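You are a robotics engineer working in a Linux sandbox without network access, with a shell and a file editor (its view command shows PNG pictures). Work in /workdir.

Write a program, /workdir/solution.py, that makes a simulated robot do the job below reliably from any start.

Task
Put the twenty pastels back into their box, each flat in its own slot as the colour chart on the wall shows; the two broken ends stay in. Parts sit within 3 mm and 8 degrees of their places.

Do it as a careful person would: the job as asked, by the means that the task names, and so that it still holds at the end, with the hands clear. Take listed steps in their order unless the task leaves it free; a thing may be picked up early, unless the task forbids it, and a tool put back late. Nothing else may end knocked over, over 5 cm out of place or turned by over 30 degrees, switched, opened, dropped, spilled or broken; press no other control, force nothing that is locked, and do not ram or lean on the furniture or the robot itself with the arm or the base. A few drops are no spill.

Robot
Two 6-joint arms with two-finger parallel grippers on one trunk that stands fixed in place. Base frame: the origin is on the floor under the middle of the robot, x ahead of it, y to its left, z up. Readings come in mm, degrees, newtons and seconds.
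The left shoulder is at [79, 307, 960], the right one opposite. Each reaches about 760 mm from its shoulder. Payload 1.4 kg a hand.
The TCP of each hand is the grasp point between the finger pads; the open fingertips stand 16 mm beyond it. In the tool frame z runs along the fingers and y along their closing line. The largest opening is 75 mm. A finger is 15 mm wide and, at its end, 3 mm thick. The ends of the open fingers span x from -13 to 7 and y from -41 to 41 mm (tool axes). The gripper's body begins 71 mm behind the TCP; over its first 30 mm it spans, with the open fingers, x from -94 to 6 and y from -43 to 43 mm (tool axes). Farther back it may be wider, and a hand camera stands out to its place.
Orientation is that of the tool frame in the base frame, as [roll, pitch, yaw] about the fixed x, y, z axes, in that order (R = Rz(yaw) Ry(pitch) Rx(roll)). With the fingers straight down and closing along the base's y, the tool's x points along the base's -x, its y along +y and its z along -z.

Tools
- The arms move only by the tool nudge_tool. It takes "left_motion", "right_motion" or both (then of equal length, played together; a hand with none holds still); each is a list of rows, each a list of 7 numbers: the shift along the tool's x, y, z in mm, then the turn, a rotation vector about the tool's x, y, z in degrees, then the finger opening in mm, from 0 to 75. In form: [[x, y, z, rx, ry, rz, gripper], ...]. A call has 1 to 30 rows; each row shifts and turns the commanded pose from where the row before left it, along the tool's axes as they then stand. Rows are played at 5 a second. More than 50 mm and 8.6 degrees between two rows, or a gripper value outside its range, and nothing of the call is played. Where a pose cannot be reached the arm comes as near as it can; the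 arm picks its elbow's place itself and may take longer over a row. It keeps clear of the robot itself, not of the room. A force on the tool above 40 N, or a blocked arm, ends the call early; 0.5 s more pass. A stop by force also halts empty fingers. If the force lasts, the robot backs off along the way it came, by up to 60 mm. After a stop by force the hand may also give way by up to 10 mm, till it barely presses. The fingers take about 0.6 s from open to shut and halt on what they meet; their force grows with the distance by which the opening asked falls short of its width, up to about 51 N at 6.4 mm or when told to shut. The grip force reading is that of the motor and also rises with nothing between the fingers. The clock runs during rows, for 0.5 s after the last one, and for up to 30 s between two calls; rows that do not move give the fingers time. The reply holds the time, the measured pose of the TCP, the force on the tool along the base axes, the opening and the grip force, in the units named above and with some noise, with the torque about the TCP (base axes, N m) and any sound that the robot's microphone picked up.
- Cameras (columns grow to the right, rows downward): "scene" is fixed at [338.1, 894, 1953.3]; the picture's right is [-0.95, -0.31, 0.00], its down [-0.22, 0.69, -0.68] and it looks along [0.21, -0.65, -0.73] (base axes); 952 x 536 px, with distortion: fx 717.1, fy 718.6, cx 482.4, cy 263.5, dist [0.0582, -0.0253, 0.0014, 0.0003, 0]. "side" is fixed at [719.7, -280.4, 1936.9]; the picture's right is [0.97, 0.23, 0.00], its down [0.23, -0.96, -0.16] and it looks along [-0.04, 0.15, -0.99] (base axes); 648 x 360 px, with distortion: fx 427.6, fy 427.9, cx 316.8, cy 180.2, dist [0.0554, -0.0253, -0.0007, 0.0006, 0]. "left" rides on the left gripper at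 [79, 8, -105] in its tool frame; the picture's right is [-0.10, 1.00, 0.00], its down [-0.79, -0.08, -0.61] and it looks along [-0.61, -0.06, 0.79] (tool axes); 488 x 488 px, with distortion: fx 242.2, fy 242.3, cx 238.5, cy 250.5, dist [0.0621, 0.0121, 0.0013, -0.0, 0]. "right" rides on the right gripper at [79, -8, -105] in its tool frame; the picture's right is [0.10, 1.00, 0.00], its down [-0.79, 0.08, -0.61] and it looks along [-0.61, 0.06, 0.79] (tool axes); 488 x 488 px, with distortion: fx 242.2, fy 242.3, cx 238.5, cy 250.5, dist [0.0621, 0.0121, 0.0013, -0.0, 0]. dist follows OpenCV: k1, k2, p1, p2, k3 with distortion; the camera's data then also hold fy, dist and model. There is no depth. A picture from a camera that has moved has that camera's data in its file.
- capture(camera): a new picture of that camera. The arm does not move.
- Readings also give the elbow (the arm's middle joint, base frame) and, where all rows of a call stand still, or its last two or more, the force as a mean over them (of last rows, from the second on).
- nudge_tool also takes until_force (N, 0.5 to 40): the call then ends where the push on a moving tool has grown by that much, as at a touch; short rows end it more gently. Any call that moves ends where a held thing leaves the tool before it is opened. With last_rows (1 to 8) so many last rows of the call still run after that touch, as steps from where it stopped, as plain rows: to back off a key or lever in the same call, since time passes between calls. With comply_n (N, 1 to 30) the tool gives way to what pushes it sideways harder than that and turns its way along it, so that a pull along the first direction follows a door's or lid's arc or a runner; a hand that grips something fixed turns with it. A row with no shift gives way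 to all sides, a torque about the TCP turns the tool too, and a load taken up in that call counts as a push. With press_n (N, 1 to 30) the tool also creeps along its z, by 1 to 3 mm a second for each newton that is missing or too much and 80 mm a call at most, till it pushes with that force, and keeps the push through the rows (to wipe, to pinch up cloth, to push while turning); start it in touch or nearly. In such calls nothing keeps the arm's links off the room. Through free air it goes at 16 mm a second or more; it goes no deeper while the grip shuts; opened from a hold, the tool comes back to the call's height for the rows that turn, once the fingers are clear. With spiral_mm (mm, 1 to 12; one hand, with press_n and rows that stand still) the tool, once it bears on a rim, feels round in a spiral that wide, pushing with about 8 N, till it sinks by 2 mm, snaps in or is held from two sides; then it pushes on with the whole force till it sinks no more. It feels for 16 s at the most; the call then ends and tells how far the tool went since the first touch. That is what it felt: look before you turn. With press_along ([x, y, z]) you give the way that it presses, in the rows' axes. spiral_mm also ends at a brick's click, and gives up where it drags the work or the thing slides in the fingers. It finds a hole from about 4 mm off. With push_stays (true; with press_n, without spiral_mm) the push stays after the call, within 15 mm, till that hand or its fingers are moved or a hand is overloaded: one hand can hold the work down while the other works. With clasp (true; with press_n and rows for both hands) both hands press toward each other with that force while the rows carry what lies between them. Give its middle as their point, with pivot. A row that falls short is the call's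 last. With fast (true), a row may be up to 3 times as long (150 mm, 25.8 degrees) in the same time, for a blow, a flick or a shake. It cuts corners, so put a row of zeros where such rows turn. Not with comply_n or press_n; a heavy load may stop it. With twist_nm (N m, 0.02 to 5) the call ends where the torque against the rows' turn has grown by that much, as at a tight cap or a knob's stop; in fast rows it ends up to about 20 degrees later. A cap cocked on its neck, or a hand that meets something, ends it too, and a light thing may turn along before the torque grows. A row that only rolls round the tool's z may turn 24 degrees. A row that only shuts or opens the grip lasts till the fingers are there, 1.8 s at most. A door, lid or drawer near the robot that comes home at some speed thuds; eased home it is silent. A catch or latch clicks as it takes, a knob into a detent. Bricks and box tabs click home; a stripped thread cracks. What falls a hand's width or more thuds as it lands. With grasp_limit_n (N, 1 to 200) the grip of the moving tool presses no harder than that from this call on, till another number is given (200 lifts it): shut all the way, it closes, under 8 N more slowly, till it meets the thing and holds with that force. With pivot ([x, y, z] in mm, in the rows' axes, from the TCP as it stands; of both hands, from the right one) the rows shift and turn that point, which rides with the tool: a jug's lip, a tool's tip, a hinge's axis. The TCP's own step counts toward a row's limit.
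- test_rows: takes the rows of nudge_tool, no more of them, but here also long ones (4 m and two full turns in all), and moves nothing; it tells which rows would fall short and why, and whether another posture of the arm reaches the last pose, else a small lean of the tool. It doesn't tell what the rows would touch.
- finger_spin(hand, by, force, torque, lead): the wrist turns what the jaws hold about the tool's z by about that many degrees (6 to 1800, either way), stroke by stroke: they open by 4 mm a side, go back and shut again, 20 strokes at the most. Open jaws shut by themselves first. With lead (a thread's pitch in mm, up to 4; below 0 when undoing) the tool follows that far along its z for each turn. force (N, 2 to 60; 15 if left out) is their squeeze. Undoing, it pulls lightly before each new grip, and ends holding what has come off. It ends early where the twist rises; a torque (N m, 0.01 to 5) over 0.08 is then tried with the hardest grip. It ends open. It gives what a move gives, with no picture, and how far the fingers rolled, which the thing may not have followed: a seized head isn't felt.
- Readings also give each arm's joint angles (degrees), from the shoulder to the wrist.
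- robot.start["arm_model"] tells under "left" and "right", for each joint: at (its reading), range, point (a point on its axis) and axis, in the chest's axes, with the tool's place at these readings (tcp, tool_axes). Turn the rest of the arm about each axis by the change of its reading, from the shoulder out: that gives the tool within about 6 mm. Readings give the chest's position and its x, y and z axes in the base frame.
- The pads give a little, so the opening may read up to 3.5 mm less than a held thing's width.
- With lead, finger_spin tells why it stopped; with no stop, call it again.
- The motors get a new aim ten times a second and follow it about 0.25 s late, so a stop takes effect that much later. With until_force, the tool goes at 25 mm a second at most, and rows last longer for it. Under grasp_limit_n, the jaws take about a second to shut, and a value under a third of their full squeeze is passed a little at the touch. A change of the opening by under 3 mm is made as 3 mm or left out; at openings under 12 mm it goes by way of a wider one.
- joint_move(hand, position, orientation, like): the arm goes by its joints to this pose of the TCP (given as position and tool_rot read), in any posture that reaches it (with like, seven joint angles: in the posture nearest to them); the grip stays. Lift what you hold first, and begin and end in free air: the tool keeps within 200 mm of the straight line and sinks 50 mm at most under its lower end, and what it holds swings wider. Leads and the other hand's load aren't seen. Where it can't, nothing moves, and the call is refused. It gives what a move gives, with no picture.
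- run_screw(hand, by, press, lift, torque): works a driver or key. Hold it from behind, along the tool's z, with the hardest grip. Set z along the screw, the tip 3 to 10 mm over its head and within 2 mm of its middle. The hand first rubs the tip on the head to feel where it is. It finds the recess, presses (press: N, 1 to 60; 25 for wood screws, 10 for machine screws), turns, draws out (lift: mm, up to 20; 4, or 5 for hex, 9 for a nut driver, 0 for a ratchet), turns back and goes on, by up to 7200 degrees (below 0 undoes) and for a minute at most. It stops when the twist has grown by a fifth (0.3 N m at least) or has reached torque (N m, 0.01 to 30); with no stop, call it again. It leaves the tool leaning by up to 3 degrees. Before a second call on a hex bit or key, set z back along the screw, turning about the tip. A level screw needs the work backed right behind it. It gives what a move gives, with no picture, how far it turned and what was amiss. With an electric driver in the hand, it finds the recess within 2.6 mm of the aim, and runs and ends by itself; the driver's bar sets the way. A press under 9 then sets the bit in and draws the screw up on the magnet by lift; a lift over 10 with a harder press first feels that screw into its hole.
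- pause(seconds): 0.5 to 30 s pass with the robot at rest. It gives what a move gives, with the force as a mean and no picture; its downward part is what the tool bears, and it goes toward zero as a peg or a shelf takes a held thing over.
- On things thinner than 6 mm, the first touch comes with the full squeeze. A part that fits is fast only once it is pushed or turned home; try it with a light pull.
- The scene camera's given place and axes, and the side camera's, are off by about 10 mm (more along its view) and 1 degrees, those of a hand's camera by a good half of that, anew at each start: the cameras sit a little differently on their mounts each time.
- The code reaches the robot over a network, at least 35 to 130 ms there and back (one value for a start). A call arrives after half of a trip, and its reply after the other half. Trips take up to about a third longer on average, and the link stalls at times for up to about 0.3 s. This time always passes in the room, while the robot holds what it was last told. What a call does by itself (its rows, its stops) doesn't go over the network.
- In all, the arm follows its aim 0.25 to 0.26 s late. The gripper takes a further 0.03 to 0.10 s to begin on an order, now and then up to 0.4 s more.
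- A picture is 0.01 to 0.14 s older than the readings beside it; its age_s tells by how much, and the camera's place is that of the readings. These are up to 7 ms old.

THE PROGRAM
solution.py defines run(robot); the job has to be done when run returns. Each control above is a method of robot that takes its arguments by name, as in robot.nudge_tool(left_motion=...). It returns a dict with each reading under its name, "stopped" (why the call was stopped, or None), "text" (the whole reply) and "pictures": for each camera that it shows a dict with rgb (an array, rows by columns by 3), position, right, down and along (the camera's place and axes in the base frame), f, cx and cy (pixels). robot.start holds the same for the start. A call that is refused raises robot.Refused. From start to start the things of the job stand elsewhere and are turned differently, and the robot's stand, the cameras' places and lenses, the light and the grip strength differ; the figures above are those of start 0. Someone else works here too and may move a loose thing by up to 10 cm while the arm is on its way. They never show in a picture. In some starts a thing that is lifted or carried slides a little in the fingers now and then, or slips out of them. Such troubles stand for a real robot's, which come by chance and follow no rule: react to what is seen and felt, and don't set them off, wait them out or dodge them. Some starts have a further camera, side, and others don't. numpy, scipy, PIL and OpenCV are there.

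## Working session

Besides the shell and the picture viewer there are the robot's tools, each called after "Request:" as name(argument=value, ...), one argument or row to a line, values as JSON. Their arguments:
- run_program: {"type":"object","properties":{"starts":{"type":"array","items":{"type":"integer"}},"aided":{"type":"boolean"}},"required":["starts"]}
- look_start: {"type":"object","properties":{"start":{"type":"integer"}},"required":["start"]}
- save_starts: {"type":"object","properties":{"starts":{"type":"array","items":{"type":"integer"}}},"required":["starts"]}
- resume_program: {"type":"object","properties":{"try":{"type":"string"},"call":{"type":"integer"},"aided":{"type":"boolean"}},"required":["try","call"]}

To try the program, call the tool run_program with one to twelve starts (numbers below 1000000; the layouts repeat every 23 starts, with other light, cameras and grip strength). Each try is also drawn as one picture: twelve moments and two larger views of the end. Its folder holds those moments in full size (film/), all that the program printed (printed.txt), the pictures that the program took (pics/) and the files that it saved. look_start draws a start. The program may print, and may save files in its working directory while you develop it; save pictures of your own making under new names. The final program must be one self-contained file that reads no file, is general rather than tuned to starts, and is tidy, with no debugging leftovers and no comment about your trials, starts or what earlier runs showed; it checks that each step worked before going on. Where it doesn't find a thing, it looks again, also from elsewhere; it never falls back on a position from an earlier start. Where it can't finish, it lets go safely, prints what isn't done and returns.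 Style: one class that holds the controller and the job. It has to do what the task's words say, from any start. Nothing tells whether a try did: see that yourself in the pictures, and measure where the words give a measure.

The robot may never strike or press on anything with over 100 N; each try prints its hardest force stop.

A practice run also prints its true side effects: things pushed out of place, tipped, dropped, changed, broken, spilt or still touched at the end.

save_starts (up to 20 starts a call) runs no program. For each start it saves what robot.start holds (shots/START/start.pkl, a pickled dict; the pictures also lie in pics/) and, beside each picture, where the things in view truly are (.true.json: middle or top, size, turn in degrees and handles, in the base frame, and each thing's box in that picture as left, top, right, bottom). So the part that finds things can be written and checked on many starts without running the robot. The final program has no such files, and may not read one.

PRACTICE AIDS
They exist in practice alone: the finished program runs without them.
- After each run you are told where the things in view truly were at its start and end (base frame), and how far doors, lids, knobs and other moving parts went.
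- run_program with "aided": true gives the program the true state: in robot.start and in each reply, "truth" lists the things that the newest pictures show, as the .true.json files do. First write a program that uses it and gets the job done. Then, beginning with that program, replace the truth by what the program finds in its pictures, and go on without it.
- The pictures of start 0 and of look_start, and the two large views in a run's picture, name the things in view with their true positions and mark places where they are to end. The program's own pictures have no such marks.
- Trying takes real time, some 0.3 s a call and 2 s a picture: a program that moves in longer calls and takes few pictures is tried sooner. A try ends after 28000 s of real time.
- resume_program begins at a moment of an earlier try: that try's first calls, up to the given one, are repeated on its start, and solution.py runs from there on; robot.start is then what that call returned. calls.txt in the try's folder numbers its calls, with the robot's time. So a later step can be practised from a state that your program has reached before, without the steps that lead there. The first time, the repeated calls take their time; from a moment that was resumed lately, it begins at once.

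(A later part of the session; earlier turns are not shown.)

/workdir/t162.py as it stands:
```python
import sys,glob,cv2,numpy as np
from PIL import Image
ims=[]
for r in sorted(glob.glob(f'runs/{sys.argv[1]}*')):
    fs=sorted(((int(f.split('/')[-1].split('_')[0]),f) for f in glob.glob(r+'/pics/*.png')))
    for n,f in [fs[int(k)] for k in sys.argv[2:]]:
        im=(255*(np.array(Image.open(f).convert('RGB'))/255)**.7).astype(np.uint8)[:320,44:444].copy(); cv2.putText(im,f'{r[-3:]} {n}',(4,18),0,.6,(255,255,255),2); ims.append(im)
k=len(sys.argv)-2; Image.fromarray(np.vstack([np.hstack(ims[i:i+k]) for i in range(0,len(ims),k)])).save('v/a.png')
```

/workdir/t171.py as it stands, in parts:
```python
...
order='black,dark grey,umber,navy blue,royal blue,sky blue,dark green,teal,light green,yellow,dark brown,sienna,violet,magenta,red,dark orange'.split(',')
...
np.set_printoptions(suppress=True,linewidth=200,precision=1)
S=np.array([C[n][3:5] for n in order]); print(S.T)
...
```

Request:
run_program(
  starts=[162,163,164,165,166],
)

```text
start 162: the program ran to its end; ended at 2414 s after 1497 calls; force stops 0; side effects: none; picture: runs/062_start162/film.png
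truly, at the start (base frame, mm): black pastel middle [587.0, 115.0, 765.0], turned 68.0 degrees; dark grey pastel middle [482.0, -224.0, 765.0], turned 167.0 degrees; umber pastel middle [533.0, 35.0, 765.0], turned -8.0 degrees; navy blue pastel middle [453.0, 1.0, 765.0], turned -135.0 degrees; royal blue pastel middle [414.0, -364.0, 765.0], turned -128.0 degrees; sky blue pastel middle [533.0, 126.0, 765.0], turned 58.0 degrees; dark green pastel middle [443.0, 70.0, 765.0], turned 53.0 degrees; teal pastel middle [522.0, -12.0, 765.0], turned 29.0 degrees; light green pastel middle [385.0, -251.0, 765.0], turned 39.0 degrees; yellow pastel middle [478.0, 153.0, 765.0], turned 113.0 degrees; dark brown pastel middle [482.0, -144.0, 765.0], turned -43.0 degrees; sienna pastel middle [513.0, -87.0, 765.0], turned 5.0 degrees; violet pastel middle [392.0, 18.0, 765.0], turned -86.0 degrees; magenta pastel middle [501.0, 285.0, 765.0], turned 64.0 degrees; red pastel middle [574.0, -328.0, 765.0], turned -127.0 degrees; dark orange pastel middle [568.0, 282.0, 765.0], turned 168.0 degrees
truly, at the end (base frame, mm): black pastel middle [639.0, -22.0, 771.0], turned -86.0 degrees; dark grey pastel middle [658.0, -22.0, 771.0], turned -86.0 degrees; umber pastel middle [678.0, -19.0, 771.0], turned -87.0 degrees; navy blue pastel middle [697.0, -19.0, 771.0], turned 94.0 degrees; royal blue pastel middle [717.0, -17.0, 771.0], turned -86.0 degrees; sky blue pastel middle [737.0, -17.0, 771.0], turned -87.0 degrees; dark green pastel middle [756.0, -15.0, 771.0], turned -87.0 degrees; teal pastel middle [775.0, -13.0, 771.0], turned 94.0 degrees; light green pastel middle [794.0, -11.0, 771.0], turned -86.0 degrees; yellow pastel middle [814.0, -10.0, 771.0], turned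 94.0 degrees; dark brown pastel middle [641.0, -85.0, 771.0], turned -86.0 degrees; sienna pastel middle [661.0, -84.0, 771.0], turned 94.0 degrees; violet pastel middle [681.0, -83.0, 771.0], turned 94.0 degrees; magenta pastel middle [700.0, -81.0, 771.0], turned 94.0 degrees; red pastel middle [720.0, -79.0, 771.0], turned -86.0 degrees; dark orange pastel middle [739.0, -78.0, 771.0], turned 94.0 degrees
Trying again: the fingers do not get down beside the umber pastel
The white pastel is in its slot.
The yellow pastel is in its slot.
The teal pastel is in its slot.
The ochre pastel is in its slot.
The dark green pastel is in its slot.
The sky blue pastel is in its slot.
The light green pastel is in its slot.
The light orange pastel is in its slot.
The royal blue pastel is in its slot.
The red pastel is in its slot.
The navy blue pastel is in its slot.
The peach pastel is in its slot.
The umber pastel is in its slot.
The dark orange pastel is in its slot.
Trying again: the dark grey pastel does not lie flat in its slot
The violet pastel is in its slot.
The sienna pastel is in its slot.
The magenta pastel is in its slot.
The dark grey pastel is in its slot.
The black pastel is in its slot.
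The dark brown pastel is in its slot.
All twenty pastels are in their slots.

start 163: the program ran to its end; ended at 2741 s after 1759 calls; force stops 0; side effects: none; picture: runs/062_start163/film.png
truly, at the start (base frame, mm): black pastel middle [425.0, 330.0, 765.0], turned -62.0 degrees; dark grey pastel middle [484.0, -331.0, 765.0], turned -52.0 degrees; umber pastel middle [356.0, -231.0, 765.0], turned 6.0 degrees; navy blue pastel middle [363.0, 215.0, 765.0], turned 56.0 degrees; royal blue pastel middle [523.0, -74.0, 765.0], turned -67.0 degrees; sky blue pastel middle [545.0, 179.0, 765.0], turned 151.0 degrees; dark green pastel middle [510.0, 248.0, 765.0], turned -12.0 degrees; teal pastel middle [473.0, -22.0, 765.0], turned 93.0 degrees; light green pastel middle [388.0, -337.0, 765.0], turned 130.0 degrees; yellow pastel middle [443.0, 204.0, 765.0], turned 125.0 degrees; dark brown pastel middle [487.0, -204.0, 765.0], turned -124.0 degrees; sienna pastel middle [531.0, -209.0, 765.0], turned 87.0 degrees; violet pastel middle [485.0, 135.0, 765.0], turned 107.0 degrees; magenta pastel middle [529.0, 1.0, 765.0], turned 106.0 degrees; red pastel middle [392.0, -87.0, 765.0], turned 27.0 degrees; dark orange pastel middle [421.0, 108.0, 765.0], turned 7.0 degrees
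truly, at the end (base frame, mm): black pastel middle [578.0, 5.0, 771.0], turned 91.0 degrees; dark grey pastel middle [598.0, 7.0, 771.0], turned 91.0 degrees; umber pastel middle [617.0, 9.0, 771.0], turned 91.0 degrees; navy blue pastel middle [636.0, 9.0, 771.0], turned -89.0 degrees; royal blue pastel middle [656.0, 9.0, 771.0], turned -89.0 degrees; sky blue pastel middle [676.0, 10.0, 771.0], turned 91.0 degrees; dark green pastel middle [695.0, 10.0, 771.0], turned -89.0 degrees; teal pastel middle [714.0, 11.0, 771.0], turned 91.0 degrees; light green pastel middle [733.0, 12.0, 771.0], turned -89.0 degrees; yellow pastel middle [753.0, 13.0, 771.0], turned 91.0 degrees; dark brown pastel middle [578.0, -56.0, 771.0], turned -89.0 degrees; sienna pastel middle [598.0, -55.0, 771.0], turned 91.0 degrees; violet pastel middle [618.0, -54.0, 771.0], turned 91.0 degrees; magenta pastel middle [637.0, -54.0, 771.0], turned 91.0 degrees; red pastel middle [656.0, -52.0, 771.0], turned -89.0 degrees; dark orange pastel middle [676.0, -53.0, 771.0], turned 91.0 degrees
Trying again: the box is not where it was
The white pastel is in its slot.
Trying again: the yellow pastel does not lie flat in its slot
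Trying again: the right arm was stopped: stopped in row 9 (right hand): the held thing left the tool; the commanded pose is now the measured one
The ochre pastel is in its slot.
The teal pastel is in its slot.
The dark green pastel is in its slot.
The sky blue pastel is in its slot.
Trying again: the light green pastel does not lie flat in its slot
Trying again: the light green pastel is nowhere to be seen
Trying again: the light green pastel is nowhere to be seen
The peach pastel is in its slot.
Trying again: the royal blue pastel does not lie flat in its slot
The light orange pastel is in its slot.
The navy blue pastel is in its slot.
The dark orange pastel is in its slot.
The umber pastel is in its slot.
The dark grey pastel is in its slot.
The yellow pastel is in its slot.
The red pastel is in its slot.
The magenta pastel is in its slot.
The royal blue pastel is in its slot.
The violet pastel is in its slot.
The sienna pastel is in its slot.
The light green pastel is in its slot.
The black pastel is in its slot.
The dark brown pastel is in its slot.
All twenty pastels are in their slots.

start 164: the program ran to its end; ended at 2368 s after 1508 calls; force stops 0; side effects: none; picture: runs/062_start164/film.png
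truly, at the start (base frame, mm): black pastel middle [500.0, 234.0, 765.0], turned 37.0 degrees; dark grey pastel middle [357.0, -93.0, 765.0], turned 59.0 degrees; umber pastel middle [519.0, 66.0, 765.0], turned 102.0 degrees; navy blue pastel middle [442.0, 119.0, 765.0], turned -175.0 degrees; royal blue pastel middle [363.0, -198.0, 765.0], turned 149.0 degrees; sky blue pastel middle [482.0, -258.0, 765.0], turned 162.0 degrees; dark green pastel middle [394.0, 59.0, 765.0], turned -5.0 degrees; teal pastel middle [529.0, -106.0, 765.0], turned -156.0 degrees; light green pastel middle [395.0, -375.0, 765.0], turned -49.0 degrees; yellow pastel middle [519.0, -11.0, 765.0], turned -2.0 degrees; dark brown pastel middle [448.0, -136.0, 765.0], turned -152.0 degrees; sienna pastel middle [371.0, -310.0, 765.0], turned -162.0 degrees; violet pastel middle [446.0, -37.0, 765.0], turned 32.0 degrees; magenta pastel middle [367.0, -30.0, 765.0], turned 150.0 degrees; red pastel middle [519.0, -385.0, 765.0], turned -61.0 degrees; dark orange pastel middle [378.0, 208.0, 765.0], turned -86.0 degrees
truly, at the end (base frame, mm): black pastel middle [594.0, -76.0, 771.0], turned -87.0 degrees; dark grey pastel middle [614.0, -73.0, 771.0], turned 93.0 degrees; umber pastel middle [633.0, -71.0, 771.0], turned 93.0 degrees; navy blue pastel middle [652.0, -70.0, 771.0], turned 93.0 degrees; royal blue pastel middle [672.0, -69.0, 771.0], turned -86.0 degrees; sky blue pastel middle [691.0, -67.0, 771.0], turned 93.0 degrees; dark green pastel middle [711.0, -66.0, 771.0], turned -87.0 degrees; teal pastel middle [730.0, -64.0, 771.0], turned 93.0 degrees; light green pastel middle [749.0, -63.0, 771.0], turned -87.0 degrees; yellow pastel middle [769.0, -61.0, 771.0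], turned -87.0 degrees; dark brown pastel middle [596.0, -136.0, 771.0], turned 93.0 degrees; sienna pastel middle [616.0, -136.0, 771.0], turned 93.0 degrees; violet pastel middle [635.0, -134.0, 771.0], turned -87.0 degrees; magenta pastel middle [655.0, -133.0, 771.0], turned -87.0 degrees; red pastel middle [674.0, -131.0, 771.0], turned -87.0 degrees; dark orange pastel middle [694.0, -130.0, 771.0], turned -87.0 degrees
The ochre pastel is in its slot.
The light green pastel is in its slot.
The dark green pastel is in its slot.
The teal pastel is in its slot.
The yellow pastel is in its slot.
The white pastel is in its slot.
The sky blue pastel is in its slot.
Trying again: the light orange pastel does not go into its slot
The royal blue pastel is in its slot.
The red pastel is in its slot.
The dark orange pastel is in its slot.
The peach pastel is in its slot.
Trying again: the light orange pastel does not go into its slot
The navy blue pastel is in its slot.
The magenta pastel is in its slot.
The violet pastel is in its slot.
The umber pastel is in its slot.
Trying again: the dark grey pastel does not lie flat in its slot
The sienna pastel is in its slot.
The light orange pastel is in its slot.
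Trying again: the dark grey pastel does not lie flat in its slot
The dark grey pastel is in its slot.
The dark brown pastel is in its slot.
The black pastel is in its slot.
All twenty pastels are in their slots.

start 165: the program ran to its end; ended at 1903 s after 1191 calls; force stops 0; side effects: none; picture: runs/062_start165/film.png
truly, at the start (base frame, mm): black pastel middle [364.0, 204.0, 765.0], turned 128.0 degrees; dark grey pastel middle [353.0, -282.0, 765.0], turned -13.0 degrees; umber pastel middle [412.0, 284.0, 765.0], turned -153.0 degrees; navy blue pastel middle [522.0, 234.0, 765.0], turned 45.0 degrees; royal blue pastel middle [524.0, -264.0, 765.0], turned -83.0 degrees; sky blue pastel middle [514.0, 1.0, 765.0], turned -44.0 degrees; dark green pastel middle [416.0, 221.0, 765.0], turned 116.0 degrees; teal pastel middle [361.0, -341.0, 765.0], turned -154.0 degrees; light green pastel middle [478.0, -186.0, 765.0], turned 89.0 degrees; yellow pastel middle [473.0, 148.0, 765.0], turned -14.0 degrees; dark brown pastel middle [538.0, -122.0, 765.0], turned -89.0 degrees; sienna pastel middle [409.0, -133.0, 765.0], turned 140.0 degrees; violet pastel middle [356.0, 90.0, 765.0], turned -12.0 degrees; magenta pastel middle [506.0, 64.0, 765.0], turned 14.0 degrees; red pastel middle [455.0, -256.0, 765.0], turned 111.0 degrees; dark orange pastel middle [422.0, -58.0, 765.0], turned -51.0 degrees
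truly, at the end (base frame, mm): black pastel middle [590.0, -22.0, 771.0], turned 93.0 degrees; dark grey pastel middle [610.0, -20.0, 771.0], turned 94.0 degrees; umber pastel middle [628.0, -18.0, 771.0], turned 94.0 degrees; navy blue pastel middle [648.0, -17.0, 771.0], turned -86.0 degrees; royal blue pastel middle [668.0, -16.0, 771.0], turned -86.0 degrees; sky blue pastel middle [687.0, -15.0, 771.0], turned 94.0 degrees; dark green pastel middle [707.0, -14.0, 771.0], turned 94.0 degrees; teal pastel middle [726.0, -11.0, 771.0], turned 94.0 degrees; light green pastel middle [745.0, -10.0, 771.0], turned -86.0 degrees; yellow pastel middle [764.0, -9.0, 771.0], turned -86.0 degrees; dark brown pastel middle [592.0, -83.0, 771.0], turned 93.0 degrees; sienna pastel middle [612.0, -82.0, 771.0], turned 94.0 degrees; violet pastel middle [632.0, -81.0, 771.0], turned -86.0 degrees; magenta pastel middle [651.0, -80.0, 771.0], turned -86.0 degrees; red pastel middle [670.0, -78.0, 771.0], turned -86.0 degrees; dark orange pastel middle [690.0, -77.0, 771.0], turned 94.0 degrees
The white pastel is in its slot.
The yellow pastel is in its slot.
The ochre pastel is in its slot.
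The dark green pastel is in its slot.
The light green pastel is in its slot.
The teal pastel is in its slot.
The peach pastel is in its slot.
The light orange pastel is in its slot.
The sky blue pastel is in its slot.
The royal blue pastel is in its slot.
The dark orange pastel is in its slot.
The red pastel is in its slot.
The navy blue pastel is in its slot.
The umber pastel is in its slot.
The magenta pastel is in its slot.
The dark grey pastel is in its slot.
The violet pastel is in its slot.
The sienna pastel is in its slot.
The black pastel is in its slot.
The dark brown pastel is in its slot.
All twenty pastels are in their slots.

start 166: the program ran to its end; ended at 2096 s after 1261 calls; force stops 0; side effects: none; picture: runs/062_start166/film.png
truly, at the start (base frame, mm): black pastel middle [534.0, 142.0, 765.0], turned 10.0 degrees; dark grey pastel middle [514.0, -221.0, 765.0], turned -1.0 degrees; umber pastel middle [454.0, 330.0, 765.0], turned -6.0 degrees; navy blue pastel middle [521.0, 194.0, 765.0], turned 90.0 degrees; royal blue pastel middle [478.0, -273.0, 765.0], turned 68.0 degrees; sky blue pastel middle [406.0, 375.0, 765.0], turned -11.0 degrees; dark green pastel middle [367.0, 299.0, 765.0], turned 141.0 degrees; teal pastel middle [421.0, 142.0, 765.0], turned 143.0 degrees; light green pastel middle [368.0, -78.0, 765.0], turned -16.0 degrees; yellow pastel middle [525.0, 338.0, 765.0], turned -84.0 degrees; dark brown pastel middle [341.0, -155.0, 765.0], turned 85.0 degrees; sienna pastel middle [364.0, -245.0, 765.0], turned -27.0 degrees; violet pastel middle [478.0, 88.0, 765.0], turned 107.0 degrees; magenta pastel middle [471.0, 202.0, 765.0], turned 159.0 degrees; red pastel middle [352.0, 58.0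, 765.0], turned 83.0 degrees; dark orange pastel middle [511.0, -35.0, 765.0], turned 140.0 degrees
truly, at the end (base frame, mm): black pastel middle [592.0, 67.0, 771.0], turned -87.0 degrees; dark grey pastel middle [611.0, 67.0, 771.0], turned 92.0 degrees; umber pastel middle [630.0, 69.0, 771.0], turned -87.0 degrees; navy blue pastel middle [650.0, 69.0, 771.0], turned -87.0 degrees; royal blue pastel middle [670.0, 70.0, 771.0], turned 93.0 degrees; sky blue pastel middle [690.0, 71.0, 771.0], turned -88.0 degrees; dark green pastel middle [709.0, 72.0, 771.0], turned 92.0 degrees; teal pastel middle [728.0, 74.0, 771.0], turned 93.0 degrees; light green pastel middle [747.0, 74.0, 771.0], turned -88.0 degrees; yellow pastel middle [767.0, 76.0, 771.0], turned 92.0 degrees; dark brown pastel middle [593.0, 3.0, 771.0], turned 93.0 degrees; sienna pastel middle [612.0, 5.0, 771.0], turned 93.0 degrees; violet pastel middle [633.0, 6.0, 771.0], turned 93.0 degrees; magenta pastel middle [652.0, 7.0, 771.0], turned 93.0 degrees; red pastel middle [672.0, 8.0, 771.0], turned -87.0 degrees; dark orange pastel middle [691.0, 9.0, 771.0], turned -87.0 degrees
The yellow pastel is in its slot.
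The peach pastel is in its slot.
The white pastel is in its slot.
The light green pastel is in its slot.
The teal pastel is in its slot.
The dark green pastel is in its slot.
The light orange pastel is in its slot.
The dark orange pastel is in its slot.
The ochre pastel is in its slot.
The royal blue pastel is in its slot.
The sky blue pastel is in its slot.
The navy blue pastel is in its slot.
The umber pastel is in its slot.
Trying again: the magenta pastel does not lie flat in its slot
Trying again: the right arm was stopped: stopped in row 9 (right hand): the held thing left the tool; the commanded pose is now the measured one
The red pastel is in its slot.
The dark grey pastel is in its slot.
The violet pastel is in its slot.
The sienna pastel is in its slot.
The magenta pastel is in its slot.
The black pastel is in its slot.
The dark brown pastel is in its slot.
All twenty pastels are in their slots.
```

```bash
cd /workdir; md5sum solution.py final_v3.py runs/062_start16*/solution.py | cut -c1-60; python3 - <<'E'
s=open('t170.py').read()
a=s.index("R={"); b=s.index("np.set_printoptions")
s=s[:a]+"""R={162:'639 -22 658 -22 678 -19 697 -19 717 -17 737 -17 756 -15 775 -13 794 -11 814 -10 641 -85 661 -84 681 -83 700 -81 720 -79 739 -78',
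163:'578 5 598 7 617 9 636 9 656 9 676 10 695 10 714 11 733 12 753 13 578 -56 598 -55 618 -54 637 -54 656 -52 676 -53',
164:'594 -76 614 -73 633 -71 652 -70 672 -69 691 -67 711 -66 730 -64 749 -63 769 -61 596 -136 616 -136 635 -134 655 -133 674 -131 694 -130',
165:'590 -22 610 -20 628 -18 648 -17 668 -16 687 -15 707 -14 726 -11 745 -10 764 -9 592 -83 612 -82 632 -81 651 -80 670 -78 690 -77',
166:'592 67 611 67 630 69 650 69 670 70 690 71 709 72 728 74 747 74 767 76 593 3 612 5 633 6 652 7 672 8 691 9'}
"""+s[b:]
open('t171.py','w').write(s)
E
python3 t171.py; python3 t162.py 062 -8 -7 -6 -4
```

```text
72dd208b3234c7ee694f2f30686c5827  solution.py
72dd208b3234c7ee694f2f30686c5827  final_v3.py
72dd208b3234c7ee694f2f30686c5827  runs/062_start162/solution
72dd208b3234c7ee694f2f30686c5827  runs/062_start163/solution
72dd208b3234c7ee694f2f30686c5827  runs/062_start164/solution
72dd208b3234c7ee694f2f30686c5827  runs/062_start165/solution
72dd208b3234c7ee694f2f30686c5827  runs/062_start166/solution
[[-87.  -67.6 -48.3 -28.8  -8.9  10.8  30.5  49.3  68.6  88.2 -88.9 -69.1 -49.  -29.9 -10.4   9.4]
 [ 27.7  28.3  29.1  28.6  28.6  29.   28.9  29.9  29.9  30.5 -33.6 -33.8 -33.9 -33.6 -33.  -33.1]]
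162 3.65 dy [ 1.6 -0.2  0.7  0.   0.7 -1.  -0.1 -0.3  0.5 -0.4 -0.1 -0.2 -0.3  0.1  0.3  0.1] black [-0.   1.6]
163 1.44 dy [-1.  -0.1  0.6  0.6  0.1  0.2 -0.2 -0.6 -0.1 -0.2 -0.7 -0.   0.6 -0.2  0.7 -0.7] black [-0.1 -1. ]
164 3.61 dy [-1.1  0.1  0.1  0.4  0.1  0.5  0.4  0.2 -0.   0.1  0.2 -0.8  0.1 -0.5 -0.3 -0.4] black [-0.1 -1.1]
165 3.49 dy [-0.1  0.1  0.2  0.5  0.2 -0.3 -0.4  0.4  0.3 -0.5  0.2  0.2  0.1 -0.4 -0.2 -0.3] black [ 0.  -0.1]
166 2.62 dy [ 1.6  0.2  0.5  0.1  0.2 -0.1  0.1  0.2 -0.7 -0.2 -1.   0.3  0.4  0.3 -0.3 -0. ] black [0.1 1.6]
```

View /workdir/v/a.png

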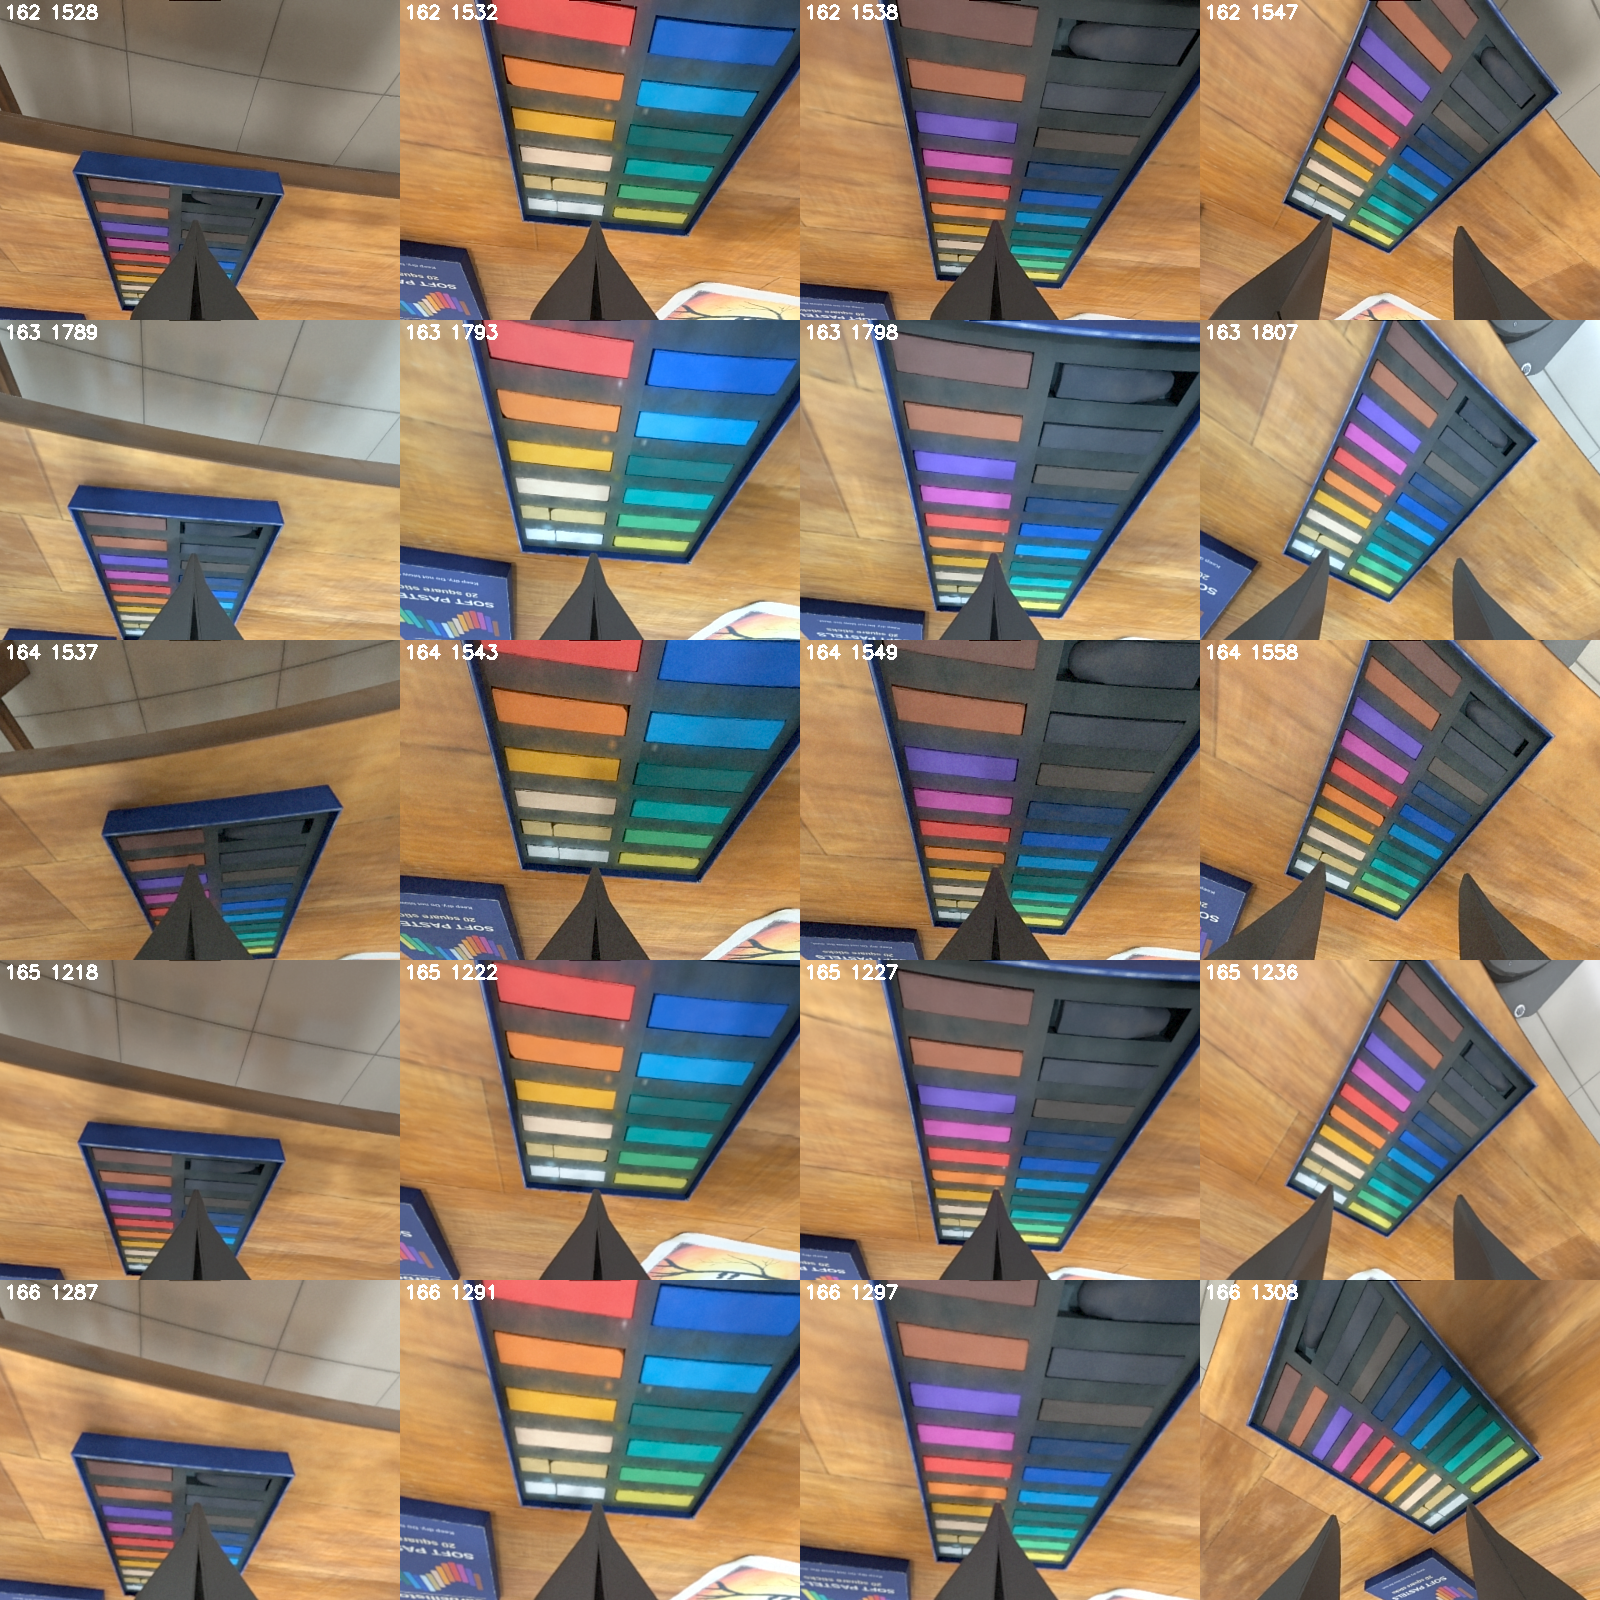

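```bash
cd /workdir
grep -n "open(\|pickle\|truth\|import \|\.save\|dbg\|debug\|TODO" solution.py; echo ---; grep -n -i "#.*\(start [0-9]\|trial\|earlier\|run [0-9]\)" solution.py; echo ---; grep -c "^class " solution.py; grep -n "^class \|^def run" solution.py; python3 -m pyflakes solution.py 2>&1 | head; sed -n 1,22p solution.py; echo ---; cat runs/06[12]_start*/printed.txt | grep "Trying again" | sed -E 's/the [a-z ]+ pastel/the X pastel/' | sort | uniq -c | sort -rn | cut -c1-150; for r in runs/06[12]_start*; do echo -n "${r: -3}:$(grep -c 'Trying again' $r/printed.txt) "; done; echo; head -3 runs/062_start163/calls.txt | cut -c1-200; grep -i -n "thud\|left the tool\|crack" runs/06[12]_start*/calls.txt | cut -c1-220 | head -20
```

```text
2:from itertools import combinations, product
3:from types import SimpleNamespace as Record
5:import cv2
6:import numpy as np
7:from scipy.ndimage import distance_transform_edt, gaussian_filter1d, map_coordinates, maximum_filter1d
8:from scipy.optimize import linear_sum_assignment
9:from scipy.spatial.transform import Rotation
---
---
1
167:class PastelJob:
1750:def run(robot):
python3.13: No module named pyflakes
"""Put twenty pastels back into their box, each into the slot that the colour chart gives it."""
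from itertools import combinations, product
from types import SimpleNamespace as Record

import cv2
import numpy as np
from scipy.ndimage import distance_transform_edt, gaussian_filter1d, map_coordinates, maximum_filter1d
from scipy.optimize import linear_sum_assignment
from scipy.spatial.transform import Rotation

HANDS = ('left', 'right')
JOINTS = [0, 1, 3, 4, 5, 6]     # the readings that belong to real joints
TABLE = 760.0                   # the calibration makes this the height of the table top
DOWN = np.diag([-1.0, 1.0, -1.0])
GAMMA = 2.2

# The hand. Its frame here is that of the TCP moved to the ends of the fingers.
TIP = 16.0
TIP_SPAN = 78.0                 # between the middles of the open fingertips
TIP_CORNER = (6.3, 0, -2.7)     # the place between the fingertips' corners that the hand's camera sees
FINGER = np.array([[(7, 0, 0), (-6, 0, 0), (7, 3, 0), (-6, 3, 0),
                    (9, 0, -30), (8, 7, -30), (-27, 0, -30), (-27, 7, -30)],
---
     13 Trying again: the X pastel does not lie flat in its slot
      4 Trying again: the X pastel
      3 Trying again: the X pastel lies out of reach for this grasp
      3 Trying again: the X pastel does not go into its slot
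      2 Trying again: the right arm was stopped: stopped in row 9 (right hand): the held thing left the tool; the commanded pose is now the measured o
      2 Trying again: the X pastel is nowhere to be seen
      1 Trying again: the box is not where it was
157:1 158:7 159:2 160:1 161:2 162:2 163:7 164:4 165:0 166:2 
1 1.5 s joint_move
2 2.9 s joint_move
3 8.3 s nudge_tool
```

```bash
cd /workdir; sed -n 1620,1752p solution.py
```

```text
            self.attempt(self.clear, min(blocking, key=lambda pastel: (pastel.tries, self.crowding(pastel))))

    def fetch_box(self):
        """Clear the way, and draw the box to where the hands reach all of its slots."""
        for _ in range(6):
            self.clear_lane()
            self.identify([self.watch((self.box[:3, 3] + self.work[:3, 3]) / 2)])
            self.find_box()
            if not self.box_moved and apart(self.box, self.home) > 20:
                self.home = self.box
                self.plan_work()
            if not self.blocking():
                self.attempt(self.pull_box)
            if self.box_moved and apply(inverse(self.work), self.box[:3, 3])[0] < 20:
                break
        self.staged = self.box

    def strayed(self, loose):
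        """Whether the box has moved or turned too far while it was being filled."""
        if self.staged is None:
            return True
        change = inverse(self.staged) @ self.box
        return (apart(self.staged, self.box) > 45 or abs(yaw_of(change)) > 10 or change[0, 3] < -20
                or not self.placers(self.box, max(loose, key=lambda pastel: pastel.slot[0])))

    def square_box(self):
        """Set the box straight again, by sliding it back and drawing it near anew."""
        self.staged = None
        for pastel in self.pastels:
            pastel.tries = 0
        self.clear_lane()
        self.return_box()
        self.fetch_box()

    def crowding(self, pastel):
        """How awkward it is to take this pastel next: for its neighbours, or for a change of hands."""
        if pastel.pose is None:
            return 0
        room = self.loose_room(apply(pastel.pose, [(0, -15, 0), (0, 15, 0)]), pastel, [self.box]).min()
        return max(8 - room, 0) - 0.004 * self.busy.side * pastel.pose[1, 3]

    def urgency(self, pastel):
        """Unfinished business comes first; then the far slots, and those that draw the box back to its place."""
        if pastel.entered or pastel.pose is not None and height_of(pastel.pose) > SIDE:
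            return 999
        drift = apply(inverse(self.work), self.box[:3, 3])[1]
        return (0.1 * pastel.slot[0] + 12 * (pastel.pose is None) - 99 * (pastel.slot[0] < FRONT_ROW) - 5 * pastel.tries
                - self.crowding(pastel) - 0.15 * drift * np.sign(pastel.slot[1]))

    def advance(self, loose):
        """Put the most urgent of these pastels that can be got at into its slot, or bring it nearer to that."""
        loose.sort(key=self.urgency, reverse=True)
        if self.box_lost:
            for pastel in loose:
                pastel.tries += 1
            return self.find_box()
        for pastel in loose:
            grasp = plan = None
            if pastel.pose is not None:
                grasp = self.plan_placing(pastel)
                plan = None if grasp else self.plan_ferrying(pastel, height_of(pastel.pose) > SIDE)
            if grasp or plan or pastel.pose is None:
                break
        else:
            pastel = loose[0]
        pastel.tries += 1
        if grasp:
            self.pick(pastel, grasp)
            self.enter(grasp.arm)
        if pastel.entered:
            self.seat(pastel)
        elif pastel.pose is None:
            self.search(pastel)
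        else:
            self.ferry(pastel, plan or self.plan_ferrying(pastel, pastel.tries % 4 == 0))

    def review(self):
        """Look at the filled slots once more; a pastel that doesn't show flat in its own is taken up again."""
        unseen = [pastel for pastel in self.pastels if pastel.home]
        while unseen:
            first = min(unseen, key=lambda pastel: abs(pastel.slot[0] - max(other.slot[0] for other in unseen) + 19))
            arm, _, over = self.face(first)
            view = self.hover(arm, over)
            states = {pastel.index: self.slot_state(view, pastel) for pastel in unseen
                      if abs(pastel.slot[0] - first.slot[0]) < 45}
            first.home = states[first.index] == 'flat'
            unseen = [pastel for pastel in unseen if pastel is not first and states.get(pastel.index) != 'flat']
            self.rise(arm, CARRY)

    def fill_box(self):
        for pastel in self.pastels:
            pastel.tries = 0
        squarings = 0
        for last in (False, True):
            while loose := [pastel for pastel in self.pastels if not pastel.home and pastel.tries < 12]:
                busy = any(pastel.entered and not pastel.home or pastel.home and pastel.slot[0] < FRONT_ROW
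                           for pastel in self.pastels)
                if squarings < 3 and not busy and self.strayed(loose):
                    squarings += 1
                    self.attempt(self.square_box)
                else:
                    self.attempt(self.advance, loose)
            if not last:
                self.attempt(self.review)

    def return_box(self):
        for _ in range(6):
            self.find_box()
            if apart(self.box, self.home) < 25:
                return
            self.attempt(self.push_box)

    def withdraw(self):
        for arm in self.arms:
            self.empty(arm)
            self.travel(arm, self.around(arm, *REST), 75)

    def run(self):
        for step in (self.take_stock, self.fetch_box, self.fill_box, self.return_box, self.withdraw):
            if self.home is not None or step in (self.take_stock, self.withdraw):
                try:
                    step()
                except self.mishaps as mishap:
                    print('Broke off a step:', mishap)
        left = [pastel.name for pastel in self.pastels if not pastel.home]
        print('Not in their slots: ' + ', '.join(left) if left else 'All twenty pastels are in their slots.')
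        if self.home is not None and apart(self.box, self.home) > 40:
            print('The box is not back in its place.')


def run(robot):
    PastelJob(robot).run()
```

View /workdir/runs/062_start163/film.png

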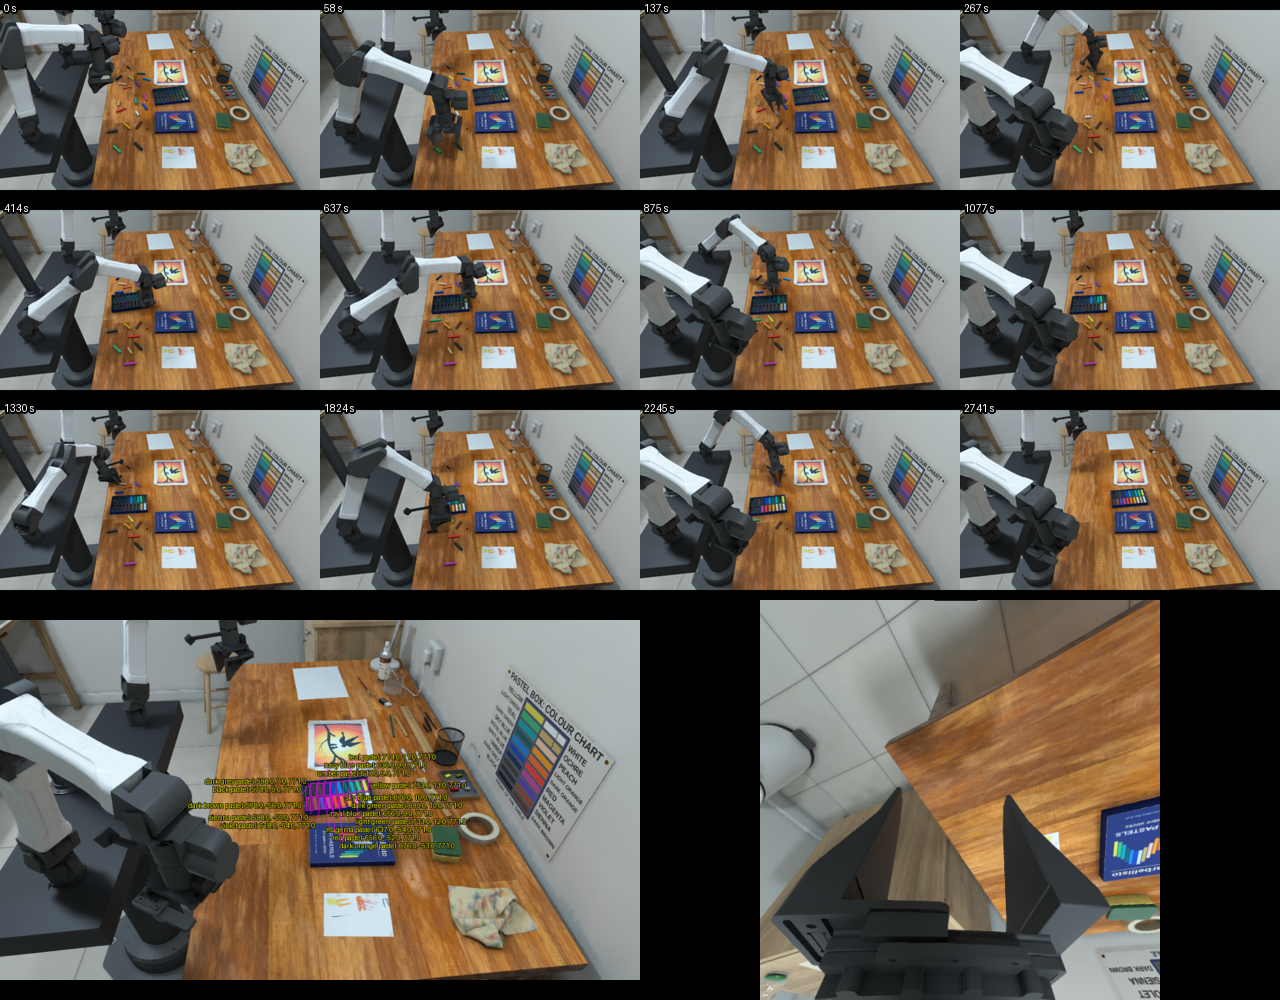

